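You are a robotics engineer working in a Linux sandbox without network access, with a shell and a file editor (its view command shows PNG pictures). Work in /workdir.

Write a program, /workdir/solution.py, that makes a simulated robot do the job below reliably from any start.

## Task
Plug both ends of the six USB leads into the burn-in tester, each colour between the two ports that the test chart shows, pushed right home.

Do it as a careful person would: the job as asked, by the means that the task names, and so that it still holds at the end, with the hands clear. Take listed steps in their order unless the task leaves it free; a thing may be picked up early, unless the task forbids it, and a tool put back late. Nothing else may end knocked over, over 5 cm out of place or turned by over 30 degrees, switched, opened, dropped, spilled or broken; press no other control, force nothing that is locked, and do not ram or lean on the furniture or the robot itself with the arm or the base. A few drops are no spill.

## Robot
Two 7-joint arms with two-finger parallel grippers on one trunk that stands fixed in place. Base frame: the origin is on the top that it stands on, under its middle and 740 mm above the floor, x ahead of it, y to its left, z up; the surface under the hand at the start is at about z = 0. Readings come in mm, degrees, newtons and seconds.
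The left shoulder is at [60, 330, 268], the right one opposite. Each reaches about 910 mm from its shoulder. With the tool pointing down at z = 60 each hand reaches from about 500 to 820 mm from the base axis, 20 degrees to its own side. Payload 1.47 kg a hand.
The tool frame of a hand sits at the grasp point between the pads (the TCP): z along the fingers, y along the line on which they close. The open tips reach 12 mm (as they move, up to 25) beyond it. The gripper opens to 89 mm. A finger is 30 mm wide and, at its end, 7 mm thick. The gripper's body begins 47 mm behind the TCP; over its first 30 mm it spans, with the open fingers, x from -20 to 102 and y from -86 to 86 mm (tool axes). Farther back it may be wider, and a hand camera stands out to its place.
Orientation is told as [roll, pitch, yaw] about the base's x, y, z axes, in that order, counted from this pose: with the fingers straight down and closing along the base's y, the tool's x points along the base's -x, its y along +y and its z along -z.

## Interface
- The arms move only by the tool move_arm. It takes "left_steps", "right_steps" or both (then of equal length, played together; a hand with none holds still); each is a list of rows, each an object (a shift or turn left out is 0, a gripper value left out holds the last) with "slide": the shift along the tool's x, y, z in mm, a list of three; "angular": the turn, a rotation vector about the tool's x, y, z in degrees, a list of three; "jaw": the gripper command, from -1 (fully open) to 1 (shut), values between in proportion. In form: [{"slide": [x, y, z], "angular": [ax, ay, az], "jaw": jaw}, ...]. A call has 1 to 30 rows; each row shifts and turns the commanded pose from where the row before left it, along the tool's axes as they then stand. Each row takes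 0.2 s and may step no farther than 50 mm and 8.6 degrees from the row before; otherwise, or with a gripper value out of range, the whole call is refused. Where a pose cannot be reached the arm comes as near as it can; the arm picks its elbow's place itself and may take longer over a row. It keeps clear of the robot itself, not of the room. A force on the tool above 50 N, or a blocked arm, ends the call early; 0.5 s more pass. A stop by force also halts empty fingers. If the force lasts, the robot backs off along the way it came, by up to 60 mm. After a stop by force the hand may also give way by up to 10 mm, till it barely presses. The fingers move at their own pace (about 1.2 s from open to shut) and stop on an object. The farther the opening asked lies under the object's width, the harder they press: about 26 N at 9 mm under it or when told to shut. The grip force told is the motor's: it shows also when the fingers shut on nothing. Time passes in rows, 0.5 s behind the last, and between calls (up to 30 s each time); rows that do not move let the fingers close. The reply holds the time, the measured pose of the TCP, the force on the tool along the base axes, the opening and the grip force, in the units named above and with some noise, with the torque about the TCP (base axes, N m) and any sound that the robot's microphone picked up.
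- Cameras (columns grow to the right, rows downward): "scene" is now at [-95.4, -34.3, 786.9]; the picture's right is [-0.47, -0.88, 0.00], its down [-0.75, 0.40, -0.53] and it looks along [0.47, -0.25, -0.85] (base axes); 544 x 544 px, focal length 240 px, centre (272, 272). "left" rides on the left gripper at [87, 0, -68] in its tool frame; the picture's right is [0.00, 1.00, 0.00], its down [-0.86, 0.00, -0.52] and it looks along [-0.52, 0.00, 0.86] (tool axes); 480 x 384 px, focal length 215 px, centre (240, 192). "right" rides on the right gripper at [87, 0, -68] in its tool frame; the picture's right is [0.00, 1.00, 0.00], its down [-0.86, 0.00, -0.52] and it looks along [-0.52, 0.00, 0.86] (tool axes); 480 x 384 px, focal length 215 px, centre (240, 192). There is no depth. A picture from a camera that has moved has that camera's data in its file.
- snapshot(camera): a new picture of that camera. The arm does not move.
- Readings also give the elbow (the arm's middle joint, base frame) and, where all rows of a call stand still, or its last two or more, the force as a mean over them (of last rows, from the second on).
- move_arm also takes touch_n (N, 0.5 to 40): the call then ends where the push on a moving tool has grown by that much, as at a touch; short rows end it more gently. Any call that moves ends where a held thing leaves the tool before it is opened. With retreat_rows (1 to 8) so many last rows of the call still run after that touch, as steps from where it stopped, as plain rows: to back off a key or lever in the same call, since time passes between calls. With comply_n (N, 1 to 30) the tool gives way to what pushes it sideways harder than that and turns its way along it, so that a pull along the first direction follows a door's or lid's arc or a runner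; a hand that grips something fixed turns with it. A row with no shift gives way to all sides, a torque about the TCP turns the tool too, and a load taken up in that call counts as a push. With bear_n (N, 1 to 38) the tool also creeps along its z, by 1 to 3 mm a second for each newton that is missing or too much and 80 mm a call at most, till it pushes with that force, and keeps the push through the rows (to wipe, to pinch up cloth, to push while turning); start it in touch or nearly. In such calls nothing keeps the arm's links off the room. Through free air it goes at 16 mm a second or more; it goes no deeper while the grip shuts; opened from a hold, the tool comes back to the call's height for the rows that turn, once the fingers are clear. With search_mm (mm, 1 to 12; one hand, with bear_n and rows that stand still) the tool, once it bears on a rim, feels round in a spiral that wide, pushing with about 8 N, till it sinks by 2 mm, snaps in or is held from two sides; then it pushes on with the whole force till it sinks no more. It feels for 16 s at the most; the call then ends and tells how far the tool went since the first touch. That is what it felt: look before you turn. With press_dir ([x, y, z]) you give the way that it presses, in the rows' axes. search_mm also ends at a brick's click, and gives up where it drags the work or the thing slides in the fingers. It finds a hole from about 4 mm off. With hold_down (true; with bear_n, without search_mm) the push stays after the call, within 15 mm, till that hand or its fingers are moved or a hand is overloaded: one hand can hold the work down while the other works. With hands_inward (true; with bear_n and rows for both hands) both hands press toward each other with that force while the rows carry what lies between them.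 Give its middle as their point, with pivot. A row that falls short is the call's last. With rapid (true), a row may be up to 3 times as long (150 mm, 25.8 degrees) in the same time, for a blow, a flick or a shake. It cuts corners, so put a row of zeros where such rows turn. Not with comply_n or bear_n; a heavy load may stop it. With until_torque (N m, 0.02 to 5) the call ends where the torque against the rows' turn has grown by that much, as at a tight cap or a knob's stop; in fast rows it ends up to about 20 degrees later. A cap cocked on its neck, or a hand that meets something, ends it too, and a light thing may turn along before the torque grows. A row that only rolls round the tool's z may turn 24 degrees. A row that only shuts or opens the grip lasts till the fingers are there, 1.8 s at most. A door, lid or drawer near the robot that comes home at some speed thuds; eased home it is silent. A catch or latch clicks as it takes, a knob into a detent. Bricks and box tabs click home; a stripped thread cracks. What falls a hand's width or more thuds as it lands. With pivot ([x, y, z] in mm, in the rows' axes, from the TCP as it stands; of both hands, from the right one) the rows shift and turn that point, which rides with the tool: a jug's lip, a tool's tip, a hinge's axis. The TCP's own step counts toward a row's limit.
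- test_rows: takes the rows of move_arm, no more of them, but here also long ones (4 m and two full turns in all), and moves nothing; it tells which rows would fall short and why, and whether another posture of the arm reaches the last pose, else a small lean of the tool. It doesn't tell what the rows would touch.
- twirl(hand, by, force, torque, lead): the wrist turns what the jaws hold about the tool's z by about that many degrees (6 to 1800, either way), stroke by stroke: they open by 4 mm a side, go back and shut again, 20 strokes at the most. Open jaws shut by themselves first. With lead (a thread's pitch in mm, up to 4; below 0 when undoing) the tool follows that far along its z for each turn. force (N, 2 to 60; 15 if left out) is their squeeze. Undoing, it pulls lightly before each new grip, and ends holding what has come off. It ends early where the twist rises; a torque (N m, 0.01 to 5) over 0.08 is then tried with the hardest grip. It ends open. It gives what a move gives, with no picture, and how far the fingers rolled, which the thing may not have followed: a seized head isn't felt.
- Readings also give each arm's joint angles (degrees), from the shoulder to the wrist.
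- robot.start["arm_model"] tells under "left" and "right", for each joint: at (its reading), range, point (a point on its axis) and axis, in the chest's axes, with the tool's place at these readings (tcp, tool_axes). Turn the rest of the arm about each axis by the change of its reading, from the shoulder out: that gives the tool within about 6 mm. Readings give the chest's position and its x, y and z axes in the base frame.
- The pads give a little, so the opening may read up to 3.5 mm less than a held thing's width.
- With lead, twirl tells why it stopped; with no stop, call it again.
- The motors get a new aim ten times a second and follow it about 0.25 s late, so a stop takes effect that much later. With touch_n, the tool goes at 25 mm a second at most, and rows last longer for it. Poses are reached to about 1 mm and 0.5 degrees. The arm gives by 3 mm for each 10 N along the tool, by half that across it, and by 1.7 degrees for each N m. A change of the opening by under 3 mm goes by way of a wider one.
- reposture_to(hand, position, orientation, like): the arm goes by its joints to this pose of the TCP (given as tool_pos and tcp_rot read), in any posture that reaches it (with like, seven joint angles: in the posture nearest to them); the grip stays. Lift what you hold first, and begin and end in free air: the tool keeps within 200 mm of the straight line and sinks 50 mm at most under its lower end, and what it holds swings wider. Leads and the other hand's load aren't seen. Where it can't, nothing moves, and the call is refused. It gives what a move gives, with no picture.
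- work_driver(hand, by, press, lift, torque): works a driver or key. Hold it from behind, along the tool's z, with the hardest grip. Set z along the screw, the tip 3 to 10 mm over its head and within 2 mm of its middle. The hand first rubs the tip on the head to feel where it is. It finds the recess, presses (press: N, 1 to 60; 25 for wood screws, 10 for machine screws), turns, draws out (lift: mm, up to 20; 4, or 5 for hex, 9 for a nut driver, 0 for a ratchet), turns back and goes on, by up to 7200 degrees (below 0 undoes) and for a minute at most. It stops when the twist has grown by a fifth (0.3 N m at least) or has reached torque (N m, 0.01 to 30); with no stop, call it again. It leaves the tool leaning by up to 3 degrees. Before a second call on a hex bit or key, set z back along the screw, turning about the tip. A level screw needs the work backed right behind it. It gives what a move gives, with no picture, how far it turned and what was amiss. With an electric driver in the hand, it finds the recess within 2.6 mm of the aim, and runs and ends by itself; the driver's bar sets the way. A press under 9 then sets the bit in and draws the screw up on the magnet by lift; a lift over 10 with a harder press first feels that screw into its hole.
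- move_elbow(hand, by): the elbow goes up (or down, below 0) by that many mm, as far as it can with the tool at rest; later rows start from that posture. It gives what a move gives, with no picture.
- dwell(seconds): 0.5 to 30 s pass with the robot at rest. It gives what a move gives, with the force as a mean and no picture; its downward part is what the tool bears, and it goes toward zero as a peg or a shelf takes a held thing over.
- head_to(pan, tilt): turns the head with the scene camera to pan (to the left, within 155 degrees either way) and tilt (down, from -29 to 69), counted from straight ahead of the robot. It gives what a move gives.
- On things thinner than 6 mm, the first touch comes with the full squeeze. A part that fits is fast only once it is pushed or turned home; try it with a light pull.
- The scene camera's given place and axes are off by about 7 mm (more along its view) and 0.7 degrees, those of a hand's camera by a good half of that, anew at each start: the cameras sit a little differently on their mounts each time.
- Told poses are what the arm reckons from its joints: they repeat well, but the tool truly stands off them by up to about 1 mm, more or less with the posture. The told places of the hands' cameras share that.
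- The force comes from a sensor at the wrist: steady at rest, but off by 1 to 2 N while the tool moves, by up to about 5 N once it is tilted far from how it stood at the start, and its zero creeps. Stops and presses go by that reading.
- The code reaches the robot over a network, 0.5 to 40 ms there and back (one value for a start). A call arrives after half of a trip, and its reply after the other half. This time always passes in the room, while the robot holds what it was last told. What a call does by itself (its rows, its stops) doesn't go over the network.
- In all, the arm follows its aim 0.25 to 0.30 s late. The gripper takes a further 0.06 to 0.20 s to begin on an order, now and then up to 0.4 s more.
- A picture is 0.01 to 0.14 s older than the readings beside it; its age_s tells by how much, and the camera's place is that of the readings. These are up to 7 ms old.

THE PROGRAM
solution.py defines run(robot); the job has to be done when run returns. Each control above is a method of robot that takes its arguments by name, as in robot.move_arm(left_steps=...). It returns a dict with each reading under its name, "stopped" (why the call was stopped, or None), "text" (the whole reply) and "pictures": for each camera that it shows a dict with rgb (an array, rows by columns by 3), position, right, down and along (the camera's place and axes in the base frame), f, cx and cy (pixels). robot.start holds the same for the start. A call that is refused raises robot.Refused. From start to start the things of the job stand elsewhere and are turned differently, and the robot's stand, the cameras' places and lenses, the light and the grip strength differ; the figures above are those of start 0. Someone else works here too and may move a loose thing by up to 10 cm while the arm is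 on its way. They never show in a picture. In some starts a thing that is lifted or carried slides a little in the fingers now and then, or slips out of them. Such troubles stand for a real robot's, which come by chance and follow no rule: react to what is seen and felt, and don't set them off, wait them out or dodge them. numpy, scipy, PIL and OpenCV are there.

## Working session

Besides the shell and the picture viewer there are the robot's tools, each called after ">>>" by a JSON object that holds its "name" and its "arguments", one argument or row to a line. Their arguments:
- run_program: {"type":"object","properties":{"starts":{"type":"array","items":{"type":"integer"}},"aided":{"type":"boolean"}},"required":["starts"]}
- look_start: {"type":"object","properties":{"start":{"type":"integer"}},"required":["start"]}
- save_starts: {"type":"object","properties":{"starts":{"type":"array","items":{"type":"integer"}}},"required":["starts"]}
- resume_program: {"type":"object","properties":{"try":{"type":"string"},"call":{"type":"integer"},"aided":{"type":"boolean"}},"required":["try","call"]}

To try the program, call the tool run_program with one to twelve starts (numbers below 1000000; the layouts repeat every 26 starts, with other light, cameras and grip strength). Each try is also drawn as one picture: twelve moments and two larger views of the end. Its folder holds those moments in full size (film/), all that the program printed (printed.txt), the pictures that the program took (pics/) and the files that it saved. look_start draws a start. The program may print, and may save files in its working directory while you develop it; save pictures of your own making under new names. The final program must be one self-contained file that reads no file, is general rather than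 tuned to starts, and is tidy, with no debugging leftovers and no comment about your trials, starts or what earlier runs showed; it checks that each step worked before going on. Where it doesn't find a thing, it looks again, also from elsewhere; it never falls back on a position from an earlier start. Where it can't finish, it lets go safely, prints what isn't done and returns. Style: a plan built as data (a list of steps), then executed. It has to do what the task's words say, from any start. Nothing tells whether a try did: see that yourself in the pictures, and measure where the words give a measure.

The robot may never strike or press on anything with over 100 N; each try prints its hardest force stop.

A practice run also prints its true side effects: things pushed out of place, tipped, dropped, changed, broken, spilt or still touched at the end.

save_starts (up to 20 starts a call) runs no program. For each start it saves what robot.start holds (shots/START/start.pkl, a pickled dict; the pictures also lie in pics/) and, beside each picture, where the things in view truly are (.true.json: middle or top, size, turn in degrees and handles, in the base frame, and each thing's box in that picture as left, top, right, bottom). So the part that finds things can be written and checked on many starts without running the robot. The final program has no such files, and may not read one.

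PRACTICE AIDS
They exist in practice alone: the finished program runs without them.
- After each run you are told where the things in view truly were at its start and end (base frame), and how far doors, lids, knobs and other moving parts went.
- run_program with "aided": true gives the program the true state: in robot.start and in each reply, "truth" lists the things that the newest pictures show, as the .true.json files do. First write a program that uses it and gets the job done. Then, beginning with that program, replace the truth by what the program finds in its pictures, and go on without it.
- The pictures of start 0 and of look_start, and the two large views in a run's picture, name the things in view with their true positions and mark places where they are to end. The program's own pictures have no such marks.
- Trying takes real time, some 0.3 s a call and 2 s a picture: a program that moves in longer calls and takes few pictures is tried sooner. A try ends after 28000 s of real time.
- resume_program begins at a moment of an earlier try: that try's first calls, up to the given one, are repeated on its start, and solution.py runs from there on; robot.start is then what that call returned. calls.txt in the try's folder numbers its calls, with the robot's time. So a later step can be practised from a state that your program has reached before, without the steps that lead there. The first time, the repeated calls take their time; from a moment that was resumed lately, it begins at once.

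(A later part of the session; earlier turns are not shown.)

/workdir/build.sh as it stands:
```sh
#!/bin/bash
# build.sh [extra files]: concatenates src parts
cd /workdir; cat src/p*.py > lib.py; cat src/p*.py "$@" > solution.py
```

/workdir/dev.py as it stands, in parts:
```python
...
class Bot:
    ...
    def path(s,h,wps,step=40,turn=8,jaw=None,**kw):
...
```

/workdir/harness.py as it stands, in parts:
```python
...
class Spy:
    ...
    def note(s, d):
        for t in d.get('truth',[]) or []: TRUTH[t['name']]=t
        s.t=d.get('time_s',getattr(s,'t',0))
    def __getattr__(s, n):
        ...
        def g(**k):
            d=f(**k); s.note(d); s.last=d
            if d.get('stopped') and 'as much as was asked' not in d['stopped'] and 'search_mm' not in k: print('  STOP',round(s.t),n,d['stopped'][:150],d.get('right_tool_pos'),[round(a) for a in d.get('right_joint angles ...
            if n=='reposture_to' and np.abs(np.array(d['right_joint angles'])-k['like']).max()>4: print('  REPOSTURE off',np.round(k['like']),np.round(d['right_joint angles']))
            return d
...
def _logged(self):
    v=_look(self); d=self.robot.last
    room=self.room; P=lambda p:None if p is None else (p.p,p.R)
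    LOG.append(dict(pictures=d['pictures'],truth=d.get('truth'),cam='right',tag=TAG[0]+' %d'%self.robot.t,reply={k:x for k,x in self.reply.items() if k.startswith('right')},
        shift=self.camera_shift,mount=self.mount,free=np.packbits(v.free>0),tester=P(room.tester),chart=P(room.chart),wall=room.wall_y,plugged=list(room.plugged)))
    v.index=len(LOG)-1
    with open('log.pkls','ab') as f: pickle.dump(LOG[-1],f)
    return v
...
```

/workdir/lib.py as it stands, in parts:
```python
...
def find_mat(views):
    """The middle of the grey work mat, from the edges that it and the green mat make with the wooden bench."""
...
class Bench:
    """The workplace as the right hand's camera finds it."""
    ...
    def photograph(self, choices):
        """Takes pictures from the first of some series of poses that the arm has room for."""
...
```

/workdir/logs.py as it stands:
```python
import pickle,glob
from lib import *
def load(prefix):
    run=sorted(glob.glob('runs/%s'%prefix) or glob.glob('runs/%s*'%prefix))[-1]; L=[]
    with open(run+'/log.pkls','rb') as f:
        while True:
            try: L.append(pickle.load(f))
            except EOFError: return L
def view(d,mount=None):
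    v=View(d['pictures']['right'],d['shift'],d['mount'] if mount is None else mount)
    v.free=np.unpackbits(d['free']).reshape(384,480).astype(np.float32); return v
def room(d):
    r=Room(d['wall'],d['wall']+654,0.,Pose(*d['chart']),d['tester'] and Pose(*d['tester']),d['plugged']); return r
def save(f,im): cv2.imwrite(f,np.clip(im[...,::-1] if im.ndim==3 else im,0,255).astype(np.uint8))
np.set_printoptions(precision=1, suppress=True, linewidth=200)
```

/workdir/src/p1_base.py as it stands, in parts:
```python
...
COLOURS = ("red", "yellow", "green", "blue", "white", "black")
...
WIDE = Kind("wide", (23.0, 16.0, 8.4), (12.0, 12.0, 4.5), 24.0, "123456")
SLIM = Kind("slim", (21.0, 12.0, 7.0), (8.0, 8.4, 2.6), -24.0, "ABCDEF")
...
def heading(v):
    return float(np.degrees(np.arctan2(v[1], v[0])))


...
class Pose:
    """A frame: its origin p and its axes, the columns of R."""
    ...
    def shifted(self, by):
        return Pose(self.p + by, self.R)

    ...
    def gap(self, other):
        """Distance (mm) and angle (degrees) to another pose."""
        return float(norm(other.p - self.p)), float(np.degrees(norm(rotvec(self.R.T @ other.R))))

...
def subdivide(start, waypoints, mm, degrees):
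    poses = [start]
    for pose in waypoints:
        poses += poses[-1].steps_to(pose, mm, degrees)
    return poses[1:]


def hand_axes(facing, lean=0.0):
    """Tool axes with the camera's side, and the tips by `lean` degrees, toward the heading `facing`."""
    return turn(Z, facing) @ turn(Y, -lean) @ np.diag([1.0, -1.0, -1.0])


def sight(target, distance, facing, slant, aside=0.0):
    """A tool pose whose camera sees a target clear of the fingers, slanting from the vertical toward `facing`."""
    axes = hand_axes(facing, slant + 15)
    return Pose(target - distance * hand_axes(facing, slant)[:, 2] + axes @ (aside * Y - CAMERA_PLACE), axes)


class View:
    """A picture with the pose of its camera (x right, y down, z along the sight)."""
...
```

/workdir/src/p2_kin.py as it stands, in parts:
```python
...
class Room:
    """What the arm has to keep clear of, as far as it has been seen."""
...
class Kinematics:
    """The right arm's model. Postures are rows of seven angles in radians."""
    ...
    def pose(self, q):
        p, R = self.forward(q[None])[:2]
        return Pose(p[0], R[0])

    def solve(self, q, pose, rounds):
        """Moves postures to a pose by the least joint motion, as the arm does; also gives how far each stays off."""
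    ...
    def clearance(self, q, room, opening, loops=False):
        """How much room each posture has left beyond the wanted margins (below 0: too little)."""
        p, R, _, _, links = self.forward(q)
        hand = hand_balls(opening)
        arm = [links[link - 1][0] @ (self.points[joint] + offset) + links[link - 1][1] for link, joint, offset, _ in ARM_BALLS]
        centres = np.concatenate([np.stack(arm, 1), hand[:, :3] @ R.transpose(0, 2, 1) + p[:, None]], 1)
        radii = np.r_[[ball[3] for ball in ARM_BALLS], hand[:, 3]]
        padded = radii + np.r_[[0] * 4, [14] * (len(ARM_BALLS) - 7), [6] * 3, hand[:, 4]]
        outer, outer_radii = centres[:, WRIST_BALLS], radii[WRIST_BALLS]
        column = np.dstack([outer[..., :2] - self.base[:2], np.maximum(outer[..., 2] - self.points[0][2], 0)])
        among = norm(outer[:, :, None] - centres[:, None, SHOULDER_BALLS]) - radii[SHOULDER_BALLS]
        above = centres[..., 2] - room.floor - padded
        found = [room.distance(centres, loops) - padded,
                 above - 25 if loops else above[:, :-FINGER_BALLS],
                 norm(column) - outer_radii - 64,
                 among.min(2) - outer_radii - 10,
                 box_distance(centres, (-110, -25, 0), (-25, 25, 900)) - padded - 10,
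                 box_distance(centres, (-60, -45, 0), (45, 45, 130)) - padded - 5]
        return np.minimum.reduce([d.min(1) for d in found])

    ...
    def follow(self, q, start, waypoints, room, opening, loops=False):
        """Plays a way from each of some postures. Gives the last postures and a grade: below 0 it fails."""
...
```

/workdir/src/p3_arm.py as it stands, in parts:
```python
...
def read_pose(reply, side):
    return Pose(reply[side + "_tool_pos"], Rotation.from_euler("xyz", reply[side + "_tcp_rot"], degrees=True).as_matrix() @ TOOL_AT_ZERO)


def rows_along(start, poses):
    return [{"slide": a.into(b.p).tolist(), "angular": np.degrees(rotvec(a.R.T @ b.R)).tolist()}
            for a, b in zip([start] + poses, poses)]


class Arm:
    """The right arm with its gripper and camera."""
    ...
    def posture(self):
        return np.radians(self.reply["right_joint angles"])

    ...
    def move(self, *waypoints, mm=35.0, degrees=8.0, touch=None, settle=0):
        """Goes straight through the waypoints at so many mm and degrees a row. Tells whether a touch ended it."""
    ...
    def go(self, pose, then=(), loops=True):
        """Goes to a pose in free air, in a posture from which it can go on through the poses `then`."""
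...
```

```bash
cd /workdir && tail -3 runs/010_start20/calls.txt && python3 - <<'EOF'
from logs import *
L=load('010_start20')
for d in L[-3:]: print(d['tag'],d['reply']['right_tool_pos'],d['reply']['right_tcp_rot'],d['reply']['right_joint angles'])
K=Kinematics(pickle.load(open('shots/20/start.pkl','rb')))
d=L[-1]; R=room(d); q=np.radians([d['reply']['right_joint angles']]); P=read_pose(d['reply'],'right')
n=sum('over' in d['tag'] for d in L); dx,dy=((200,170),(30,170),(-150,170),(-150,-170),(30,-170),(200,-170))[n]
g=sight(np.array([391+dx,-450+dy,0]),320,0,0,0); print(n,g.p,K.follow(q,P,[g],R,0,True))
for p in subdivide(P,[g],30,8):
    q,m=K.solve(q,p,2); print(p.p,np.degrees(q[0]),m,K.clearance(q,R,0,True))
EOF
python3 - <<'EOF'
s=open('/workdir/harness.py').read()
s=s.replace("d=f(**k); s.note(d); s.last=d\n","""d=f(**k); s.note(d); s.last=d; s.n=s.__dict__.get('n',0)+1
            if n!='snapshot':
                with open('trace.txt','a') as o: print(s.n,round(s.t,1),TAG[0],n,{a:(len(b) if 'steps' in a else np.round(b,1).tolist()) for a,b in k.items() if a not in('hand','press_dir')},'->',d['right_tool_pos'],d['right_tcp_rot'],'q',[round(a) for a in d['right_joint angles']],'F',d.get('right_mean force',d['right_wrist_force']),'w',d['right_width'],d.get('heard',''),d.get('stopped') or '',{a:b for a,b in d.items() if not a.startswith(('left','right','chest','head','text','truth','pictures','time_s','stopped','heard'))} or '',file=o)
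""")
open('/workdir/harness.py','w').write(s)
EOF
```

```text
33 48.6 s move_arm
34 48.6 s snapshot
35 50.0 s move_arm
calibrate 43 [322.3, -426.4, 231.6] [0.0, 5.2, -179.9] [9.5, -48.9, -25.6, 153.2, -19.5, 68.7, -2.5]
over 46 [524.9, -279.7, 233.1] [-0.1, 15.1, 179.9] [24.1, -11.0, -16.7, 132.2, -7.3, 43.6, 12.0]
over 48 [354.4, -280.3, 233.3] [-0.1, 15.2, 179.9] [22.0, -49.5, -9.4, 159.2, -13.3, 55.7, 21.2]
2 [ 174.8 -280.   233.5] (array([[ 0.5, -1.8,  0.1,  3. , -0. ,  1.7,  0.5]]), array([10.]))
[ 324.5 -280.2  233.3] [ 22.1 -57.8  -7.6 162.8 -12.4  60.6  22. ] [0.] [109.9]
[ 294.5 -280.2  233.4] [ 22.5 -66.5  -5.6 165.8 -11.1  66.6  22.9] [0.] [95.5]
[ 264.6 -280.1  233.4] [ 23.4 -75.7  -3.4 168.2  -9.2  73.6  23.8] [0.] [83.7]
[ 234.7 -280.1  233.5] [ 24.8 -84.9  -0.7 169.8  -7.   81.3  24.9] [0.] [66.4]
[ 204.8 -280.1  233.5] [ 26.6 -93.7   2.4 170.7  -4.3  89.6  26.3] [0.] [41.8]
[ 174.8 -280.   233.5] [  28.7 -101.6    6.   170.6   -1.2   97.8   27.9] [0.] [18.5]
```

```bash
cd /workdir && cat >> harness.py <<'EOF'
def resumed(robot, run, start):
    """Bench from an earlier run's log (embedded by mkstate.py)."""
    S=pickle.loads(STATE); robot=Spy(robot); now=robot.dwell(seconds=.5); robot.start=S['start']
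    b=Bench.__new__(Bench); b.robot=robot; d=S['log']
    b.room=Room(d['wall'],d['wall']+654,0.,Pose(*d['chart']),Pose(*d['tester']),d['plugged']); b.mat=S['mat']
    b.arm=Arm(robot,b.room); b.arm.reply=now; b.arm.aim=b.arm.pose; b.arm.mount=d['mount']
    b.columns={(c,k):k.labels.index(l) for k,ls in ((WIDE,'123456'),(SLIM,'CAEBFD')) for c,l in zip(COLOURS,ls)}
    return b
EOF
cat > mkstate.py <<'EOF'
import sys,re
from logs import *
L=load(sys.argv[1]); s=int(re.search(r'start(\d+)',sys.argv[1]).group(1))
st=pickle.load(open(f'shots/{s}/start.pkl','rb')); mat=find_mat([View(p) for p in st['pictures'].values()])[0]
st['pictures']={'right':{'position':st['pictures']['right']['position']}}; st.pop('text',0); st.pop('truth',0)
d={k:v for k,v in L[int(sys.argv[2]) if len(sys.argv)>2 else -1].items() if k in('wall','chart','tester','plugged','mount')}
open('state.py','w').write('STATE=%r\n'%pickle.dumps(dict(start=st,log=d,mat=mat)))
EOF
python3 mkstate.py 010_start20; cat > exp.py <<'EOF'
def run(robot):
    b=resumed(robot,0,0); a=b.arm; r=b.robot
    def probe(name,start,d):
        a.go(start,loops=False); q=a.posture[None]
        print(name, r.test_rows(right_steps=rows_along(a.aim,[a.aim.shifted(d*k) for k in range(1,25)]))['text'][:330])
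        for k in range(24):
            g=a.aim.shifted(d); q,_=a.model.solve(q,g,3)
            try: a.move(g)
            except Trouble as e: print(e)
            off=np.degrees(abs(q[0]-a.posture).max())
            if off>3 or g.gap(a.pose)[0]>3:
                print(' ',k+1,a.pose.p,np.round(g.gap(a.pose),1),np.degrees(a.posture),np.degrees(q[0]),a.model.clearance(q,b.room,0))
                if g.gap(a.pose)[0]>6 or off>8: break
        a.move(start)
    probe('A',Pose((330,-280,233),hand_axes(0,15)),-10*X)
    probe('B',Pose((300,-330,100),hand_axes(0,0)),-10*X)
    probe('C',Pose((380,-330,100),hand_axes(180,-30)),-10*X)
    probe('D',Pose((360,-400,100),hand_axes(180,-15)),-10*X)
EOF
./build.sh harness.py state.py exp.py
```

```text
(no output)
```

>>> {"name": "resume_program", "arguments": {
  "try": "010_start20",
  "call": 34
}}

```text
start 20: the program crashed; ended at 51 s after 3 calls; force stops 0; side effects: none; picture: runs/011_start20/film.png
truly, at the start (base frame, mm): red usb lead middle [341.0, -390.0, 2.0]; red wide plug middle [477.0, -432.0, 4.0], turned -107.0 degrees; red slim plug middle [208.0, -350.0, 4.0], turned -107.0 degrees; yellow usb lead middle [314.0, -618.0, 4.0]; yellow wide plug middle [431.0, -698.0, 4.0], turned -134.0 degrees; yellow slim plug middle [184.0, -570.0, 4.0], turned -106.0 degrees; green usb lead middle [350.0, -188.0, 2.0]; green wide plug middle [493.0, -189.0, 4.0], turned -97.0 degrees; green slim plug middle [210.0, -187.0, 4.0], turned -98.0 degrees; blue usb lead middle [278.0, -725.0, 2.0]; blue wide plug middle [418.0, -749.0, 4.0], turned -100.0 degrees; blue slim plug middle [140.0, -702.0, 4.0], turned -100.0 degrees; white usb lead middle [337.0, -190.0, 4.0]; white wide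 plug middle [467.0, -246.0, 4.0], turned -107.0 degrees; white slim plug middle [211.0, -131.0, 4.0], turned -113.0 degrees; black usb lead middle [370.0, -644.0, 2.0]
truly, at the end (base frame, mm): red usb lead middle [341.0, -390.0, 2.0]; red wide plug middle [477.0, -432.0, 4.0], turned -107.0 degrees; red slim plug middle [208.0, -350.0, 4.0], turned -107.0 degrees; yellow usb lead middle [314.0, -618.0, 4.0]; yellow slim plug middle [184.0, -570.0, 4.0], turned -106.0 degrees; green usb lead middle [350.0, -188.0, 2.0]; green wide plug middle [493.0, -189.0, 4.0], turned -97.0 degrees; green slim plug middle [210.0, -187.0, 4.0], turned -98.0 degrees; blue usb lead middle [278.0, -725.0, 2.0]; blue slim plug middle [140.0, -702.0, 4.0], turned -100.0 degrees; white usb lead middle [337.0, -190.0, 4.0]; white wide plug middle [467.0, -246.0, 4.0], turned -107.0 degrees; white slim plug middle [211.0, -131.0, 4.0], turned -113.0 degrees; black usb lead middle [370.0, -644.0, 2.0]; black slim plug middle [230.0, -649.0, 4.0], turned -88.0 degrees; burn-in tester middle [352.0, -428.0, 26.0], turned -95.0 degrees
Traceback (most recent call last):
  File "solution.py", line 823, in run
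    probe('A',Pose((330,-280,233),hand_axes(0,15)),-10*X)
    ~~~~~^^^^^^^^^^^^^^^^^^^^^^^^^^^^^^^^^^^^^^^^^^^^^^^^
  File "solution.py", line 813, in probe
    print(name, r.test_rows(right_steps=rows_along(a.aim,[a.aim.shifted(d*k) for k in range(1,25)]))['text'][:330])
                ~~~~~~~~~~~^^^^^^^^^^^^^^^^^^^^^^^^^^^^^^^^^^^^^^^^^^^^^^^^^^^^^^^^^^^^^^^^^^^^^^^^^
  File "solution.py", line 782, in g
    with open('trace.txt','a') as o: print(s.n,round(s.t,1),TAG[0],n,{a:(len(b) if 'steps' in a else np.round(b,1).tolist()) for a,b in k.items() if a not in('hand','press_dir')},'->',d['right_tool_pos'],d['right_tcp_rot'],'q',[round(a) for a in d['right_joint angles']],'F',d.get('right_mean force',d['right_wrist_force']),'w',d['right_width'],d.get('heard',''),d.get('stopped') or '',{a:b for a,b in d.items() if not a.startswith(('left','right','chest','head','text','truth','pictures','time_s','stopped','heard'))} or '',file=o)
                                                                                                                                                                                        ~^^^^^^^^^^^^^^^^^^
KeyError: 'right_tool_pos'
```

```bash
cd /workdir && sed -i "s/if n!='snapshot':/if 'right_tool_pos' in d:/" harness.py && ./build.sh harness.py state.py exp.py
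```

```text
(no output)
```

>>> {"name": "resume_program", "arguments": {
  "try": "010_start20",
  "call": 34
}}

```text
start 20: the program ran to its end; ended at 91 s after 50 calls; force stops 0; side effects: none; picture: runs/012_start20/film.png
truly, at the start (base frame, mm): red usb lead middle [341.0, -390.0, 2.0]; red wide plug middle [477.0, -432.0, 4.0], turned -107.0 degrees; red slim plug middle [208.0, -350.0, 4.0], turned -107.0 degrees; yellow usb lead middle [314.0, -618.0, 4.0]; yellow wide plug middle [431.0, -698.0, 4.0], turned -134.0 degrees; yellow slim plug middle [184.0, -570.0, 4.0], turned -106.0 degrees; green usb lead middle [350.0, -188.0, 2.0]; green wide plug middle [493.0, -189.0, 4.0], turned -97.0 degrees; green slim plug middle [210.0, -187.0, 4.0], turned -98.0 degrees; blue usb lead middle [278.0, -725.0, 2.0]; blue wide plug middle [418.0, -749.0, 4.0], turned -100.0 degrees; blue slim plug middle [140.0, -702.0, 4.0], turned -100.0 degrees; white usb lead middle [337.0, -190.0, 4.0]; white wide plug middle [467.0, -246.0, 4.0], turned -107.0 degrees; white slim plug middle [211.0, -131.0, 4.0], turned -113.0 degrees; black usb lead middle [370.0, -644.0, 2.0]
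truly, at the end (base frame, mm): red usb lead middle [341.0, -390.0, 2.0]; red wide plug middle [477.0, -432.0, 4.0], turned -107.0 degrees; green usb lead middle [350.0, -188.0, 2.0]; green wide plug middle [493.0, -189.0, 4.0], turned -97.0 degrees; blue usb lead middle [278.0, -725.0, 2.0]; white usb lead middle [337.0, -190.0, 4.0]; white wide plug middle [467.0, -246.0, 4.0], turned -107.0 degrees; black usb lead middle [370.0, -644.0, 2.0]; black wide plug middle [512.0, -638.0, 4.0], turned -88.0 degrees; burn-in tester middle [352.0, -428.0, 26.0], turned -95.0 degrees; press iron middle [500.0, 383.0, 138.0], turned -90.0 degrees; heat guard middle [375.0, -101.0, 24.0], turned -90.0 degrees; plug-in lamp holder middle [445.0, -101.0, 39.0], turned -90.0 degrees; test chart middle [669.0, -498.0, 133.0], turned -89.0 degrees; yoke thumb nut middle [280.0, -101.0, 8.0], turned -90.0 degrees; lamp parts block middle [445.0, -101.0, 14.0], turned -90.0 degrees
A right hand would fall short: row 16, 17, 18, 19, 20, 21, 22, 23, 24 (row 16: the arm would meet the robot's body; short by 10.0 mm and 0.0 degrees; no clear posture reaches the last pose from here)
the arm fell short of its way (out of reach)
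  16 [ 179.7 -280.2  233.2] [9.7 0.1] [  27.  -100.6    5.8  170.8   -0.9   96.4   26.4] [  29.1 -102.9    6.6  170.6   -0.6   99.1   28.2] [13.8]
B right hand would fall short: row 11, 12, 13, 14, 15, 16, 17, 18, 19, 20, 21, 22, 23, 24 (row 11: joint 2, 4 at its end (1 is at the shoulder); short by 10.0 mm and 0.0 degrees; no clear posture reaches the last pose from here)
  6 [ 239.4 -330.2  100.3] [0.7 0.1] [ 13.4 -62.5 -20.1 181.2 -20.3  61.5  13.8] [ 10.5 -61.6 -16.  181.  -16.2  60.3  10.9] [24.6]
  7 [ 229.3 -330.4  100.1] [0.8 0.1] [ 27.5 -75.  -40.  181.  -40.   74.2  28.1] [  9.8 -67.  -15.6 181.  -16.   64.2  10.7] [24.6]
C right hand would fall short: row 4, 5, 6, 7, 8, 9, 10, 11, 12, 13, 14, 15, 16, 17, 18, 19, 20, 21, 22, 23, 24 (row 4: joint 4 at its end (1 is at the shoulder); short by 5.0 mm and 0.0 degrees; no clear posture reaches the last pose from here)
  4 [ 344.6 -330.6   99.5] [4.7 0.1] [  32.8  -62.1  -66.2  180.8  -92.8   39.  -129.3] [  30.7  -64.   -65.7  181.   -91.5   40.  -131.2] [19.6]
the arm fell short of its way (out of reach)
  5 [ 344.7 -330.8   99.5] [14.7  0.2] [  32.8  -62.   -66.2  180.8  -92.8   39.  -129.3] [  24.4  -68.   -64.3  181.   -88.4   41.2 -136.8] [19.7]
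D right hand would fall short: row 10, 11, 12, 13, 14, 15, 16, 17, 18, 19, 20, 21, 22, 23, 24 (row 10: joint 2, 4 at its end (1 is at the shoulder); short by 5.0 mm and 0.0 degrees; no clear posture reaches the last pose from here)
  9 [ 269.7 -399.5  100.4] [0.7 0.5] [  18.2 -101.7  -69.9  181.3  -74.4   86.7 -161.1] [   9.1  -83.   -59.1  181.   -62.7   66.9 -167.6] [20.1]
```

```bash
cd /workdir && df -h . | tail -1 && sed -i 's/among.min(2) - outer_radii - 10,/among.min(2) - outer_radii - 32,/' src/p2_kin.py && python3 - <<'EOF'
s=open('harness.py').read()
s=s.replace("LOG.append(dict(pictures=d['pictures'],","LOG.append(dict(pictures={'right':dict(d['pictures']['right'],rgb=None)},")
open('harness.py','w').write(s)
s=open('logs.py').read()
s=s.replace("            except EOFError: return L\n","""            except EOFError: break
    files=sorted(glob.glob(run+'/pics/*_right.png'),key=lambda f:int(f.split('/')[-1].split('_')[0]))[-len(L):]
    for d,f in zip(L,files):
        if d['pictures']['right']['rgb'] is None: d['pictures']['right']=Lazy(d['pictures']['right'],file=f)
    return L
class Lazy(dict):
    def __getitem__(s,k): return cv2.imread(s.get('file'))[...,::-1].copy() if k=='rgb' else s.get(k)
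""")
open('logs.py','w').write(s)
EOF
ls runs/010_start9/pics | head -50 | tr '\n' ' '; python3 - <<'EOF'
import sys; sys.path.insert(0,'/workdir')
from logs import *
L=load('010_start9'); fs=sorted(glob.glob('runs/010_start9/pics/*_right.png')); print(len(L),len(fs),np.abs(cv2.imread(fs[-1])[...,::-1].astype(int)-L[-1]['pictures']['right']['rgb']).max())
EOF
cat > exp.py <<'EOF'
def run(robot):
    robot=Spy(robot); b=Bench(robot)
    for f in (b.park_left_arm,b.read_chart,b.find_tester,b.calibrate):
        TAG[0]=f.__name__; f()
    T=b.room.tester
    print('SURVEY',robot.n,'tester',T.p,round(heading(T.R[:,0]),1),''.join(k.labels[i] for (c,k),i in b.columns.items()))
    TAG[0]='over'
    for dx,dy in ((200,170),(30,170),(-150,170),(-150,-170),(30,-170),(200,-170)):
        try: b.photograph([sight(b.mat+(dx,dy,0),320,0,s,a)] for s in (0,-15,-30,-40) for a in (0,-60))
        except NoWay: print('no view',dx,dy)
    for n,t in sorted([(n,t) for n,t in TRUTH.items() if n.endswith(('wide plug','slim plug'))],key=lambda a:(a[0][-9:],a[1]['centre'][1])):
        TAG[0]=n
        try: b.photograph([sight(np.array(t['centre']),d,0,s,a) for a in A] for d in (160,200) for s in (-5,-25,-45) for A in ((-65,65),(-110,0),(0,110),(-130,-50)))
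        except NoWay: print('no view',n,t['centre'])
EOF
sed -i "s/np.abs(np.array(d\['right_joint angles'\])-k\['like'\]).max()>4/np.abs(np.array(d['right_joint angles'])-k['like']).max()>25/" harness.py; ./build.sh harness.py exp.py
```

```text
/dev/vda        252G  1.7G   80G   2% /
000_left.json 000_left.png 000_right.json 000_right.png 000_scene.json 000_scene.png 007_right.json 007_right.png 012_right.json 012_right.png 014_right.json 014_right.png 020_right.json 020_right.png 030_right.json 030_right.png 032_right.json 032_right.png 038_right.json 038_right.png 043_right.json 043_right.png 045_right.json 045_right.png 048_right.json 048_right.png 050_right.json 050_right.png 053_right.json 053_right.png 059_right.json 059_right.png 062_right.json 062_right.png 064_right.json 064_right.png 15 16 0
```

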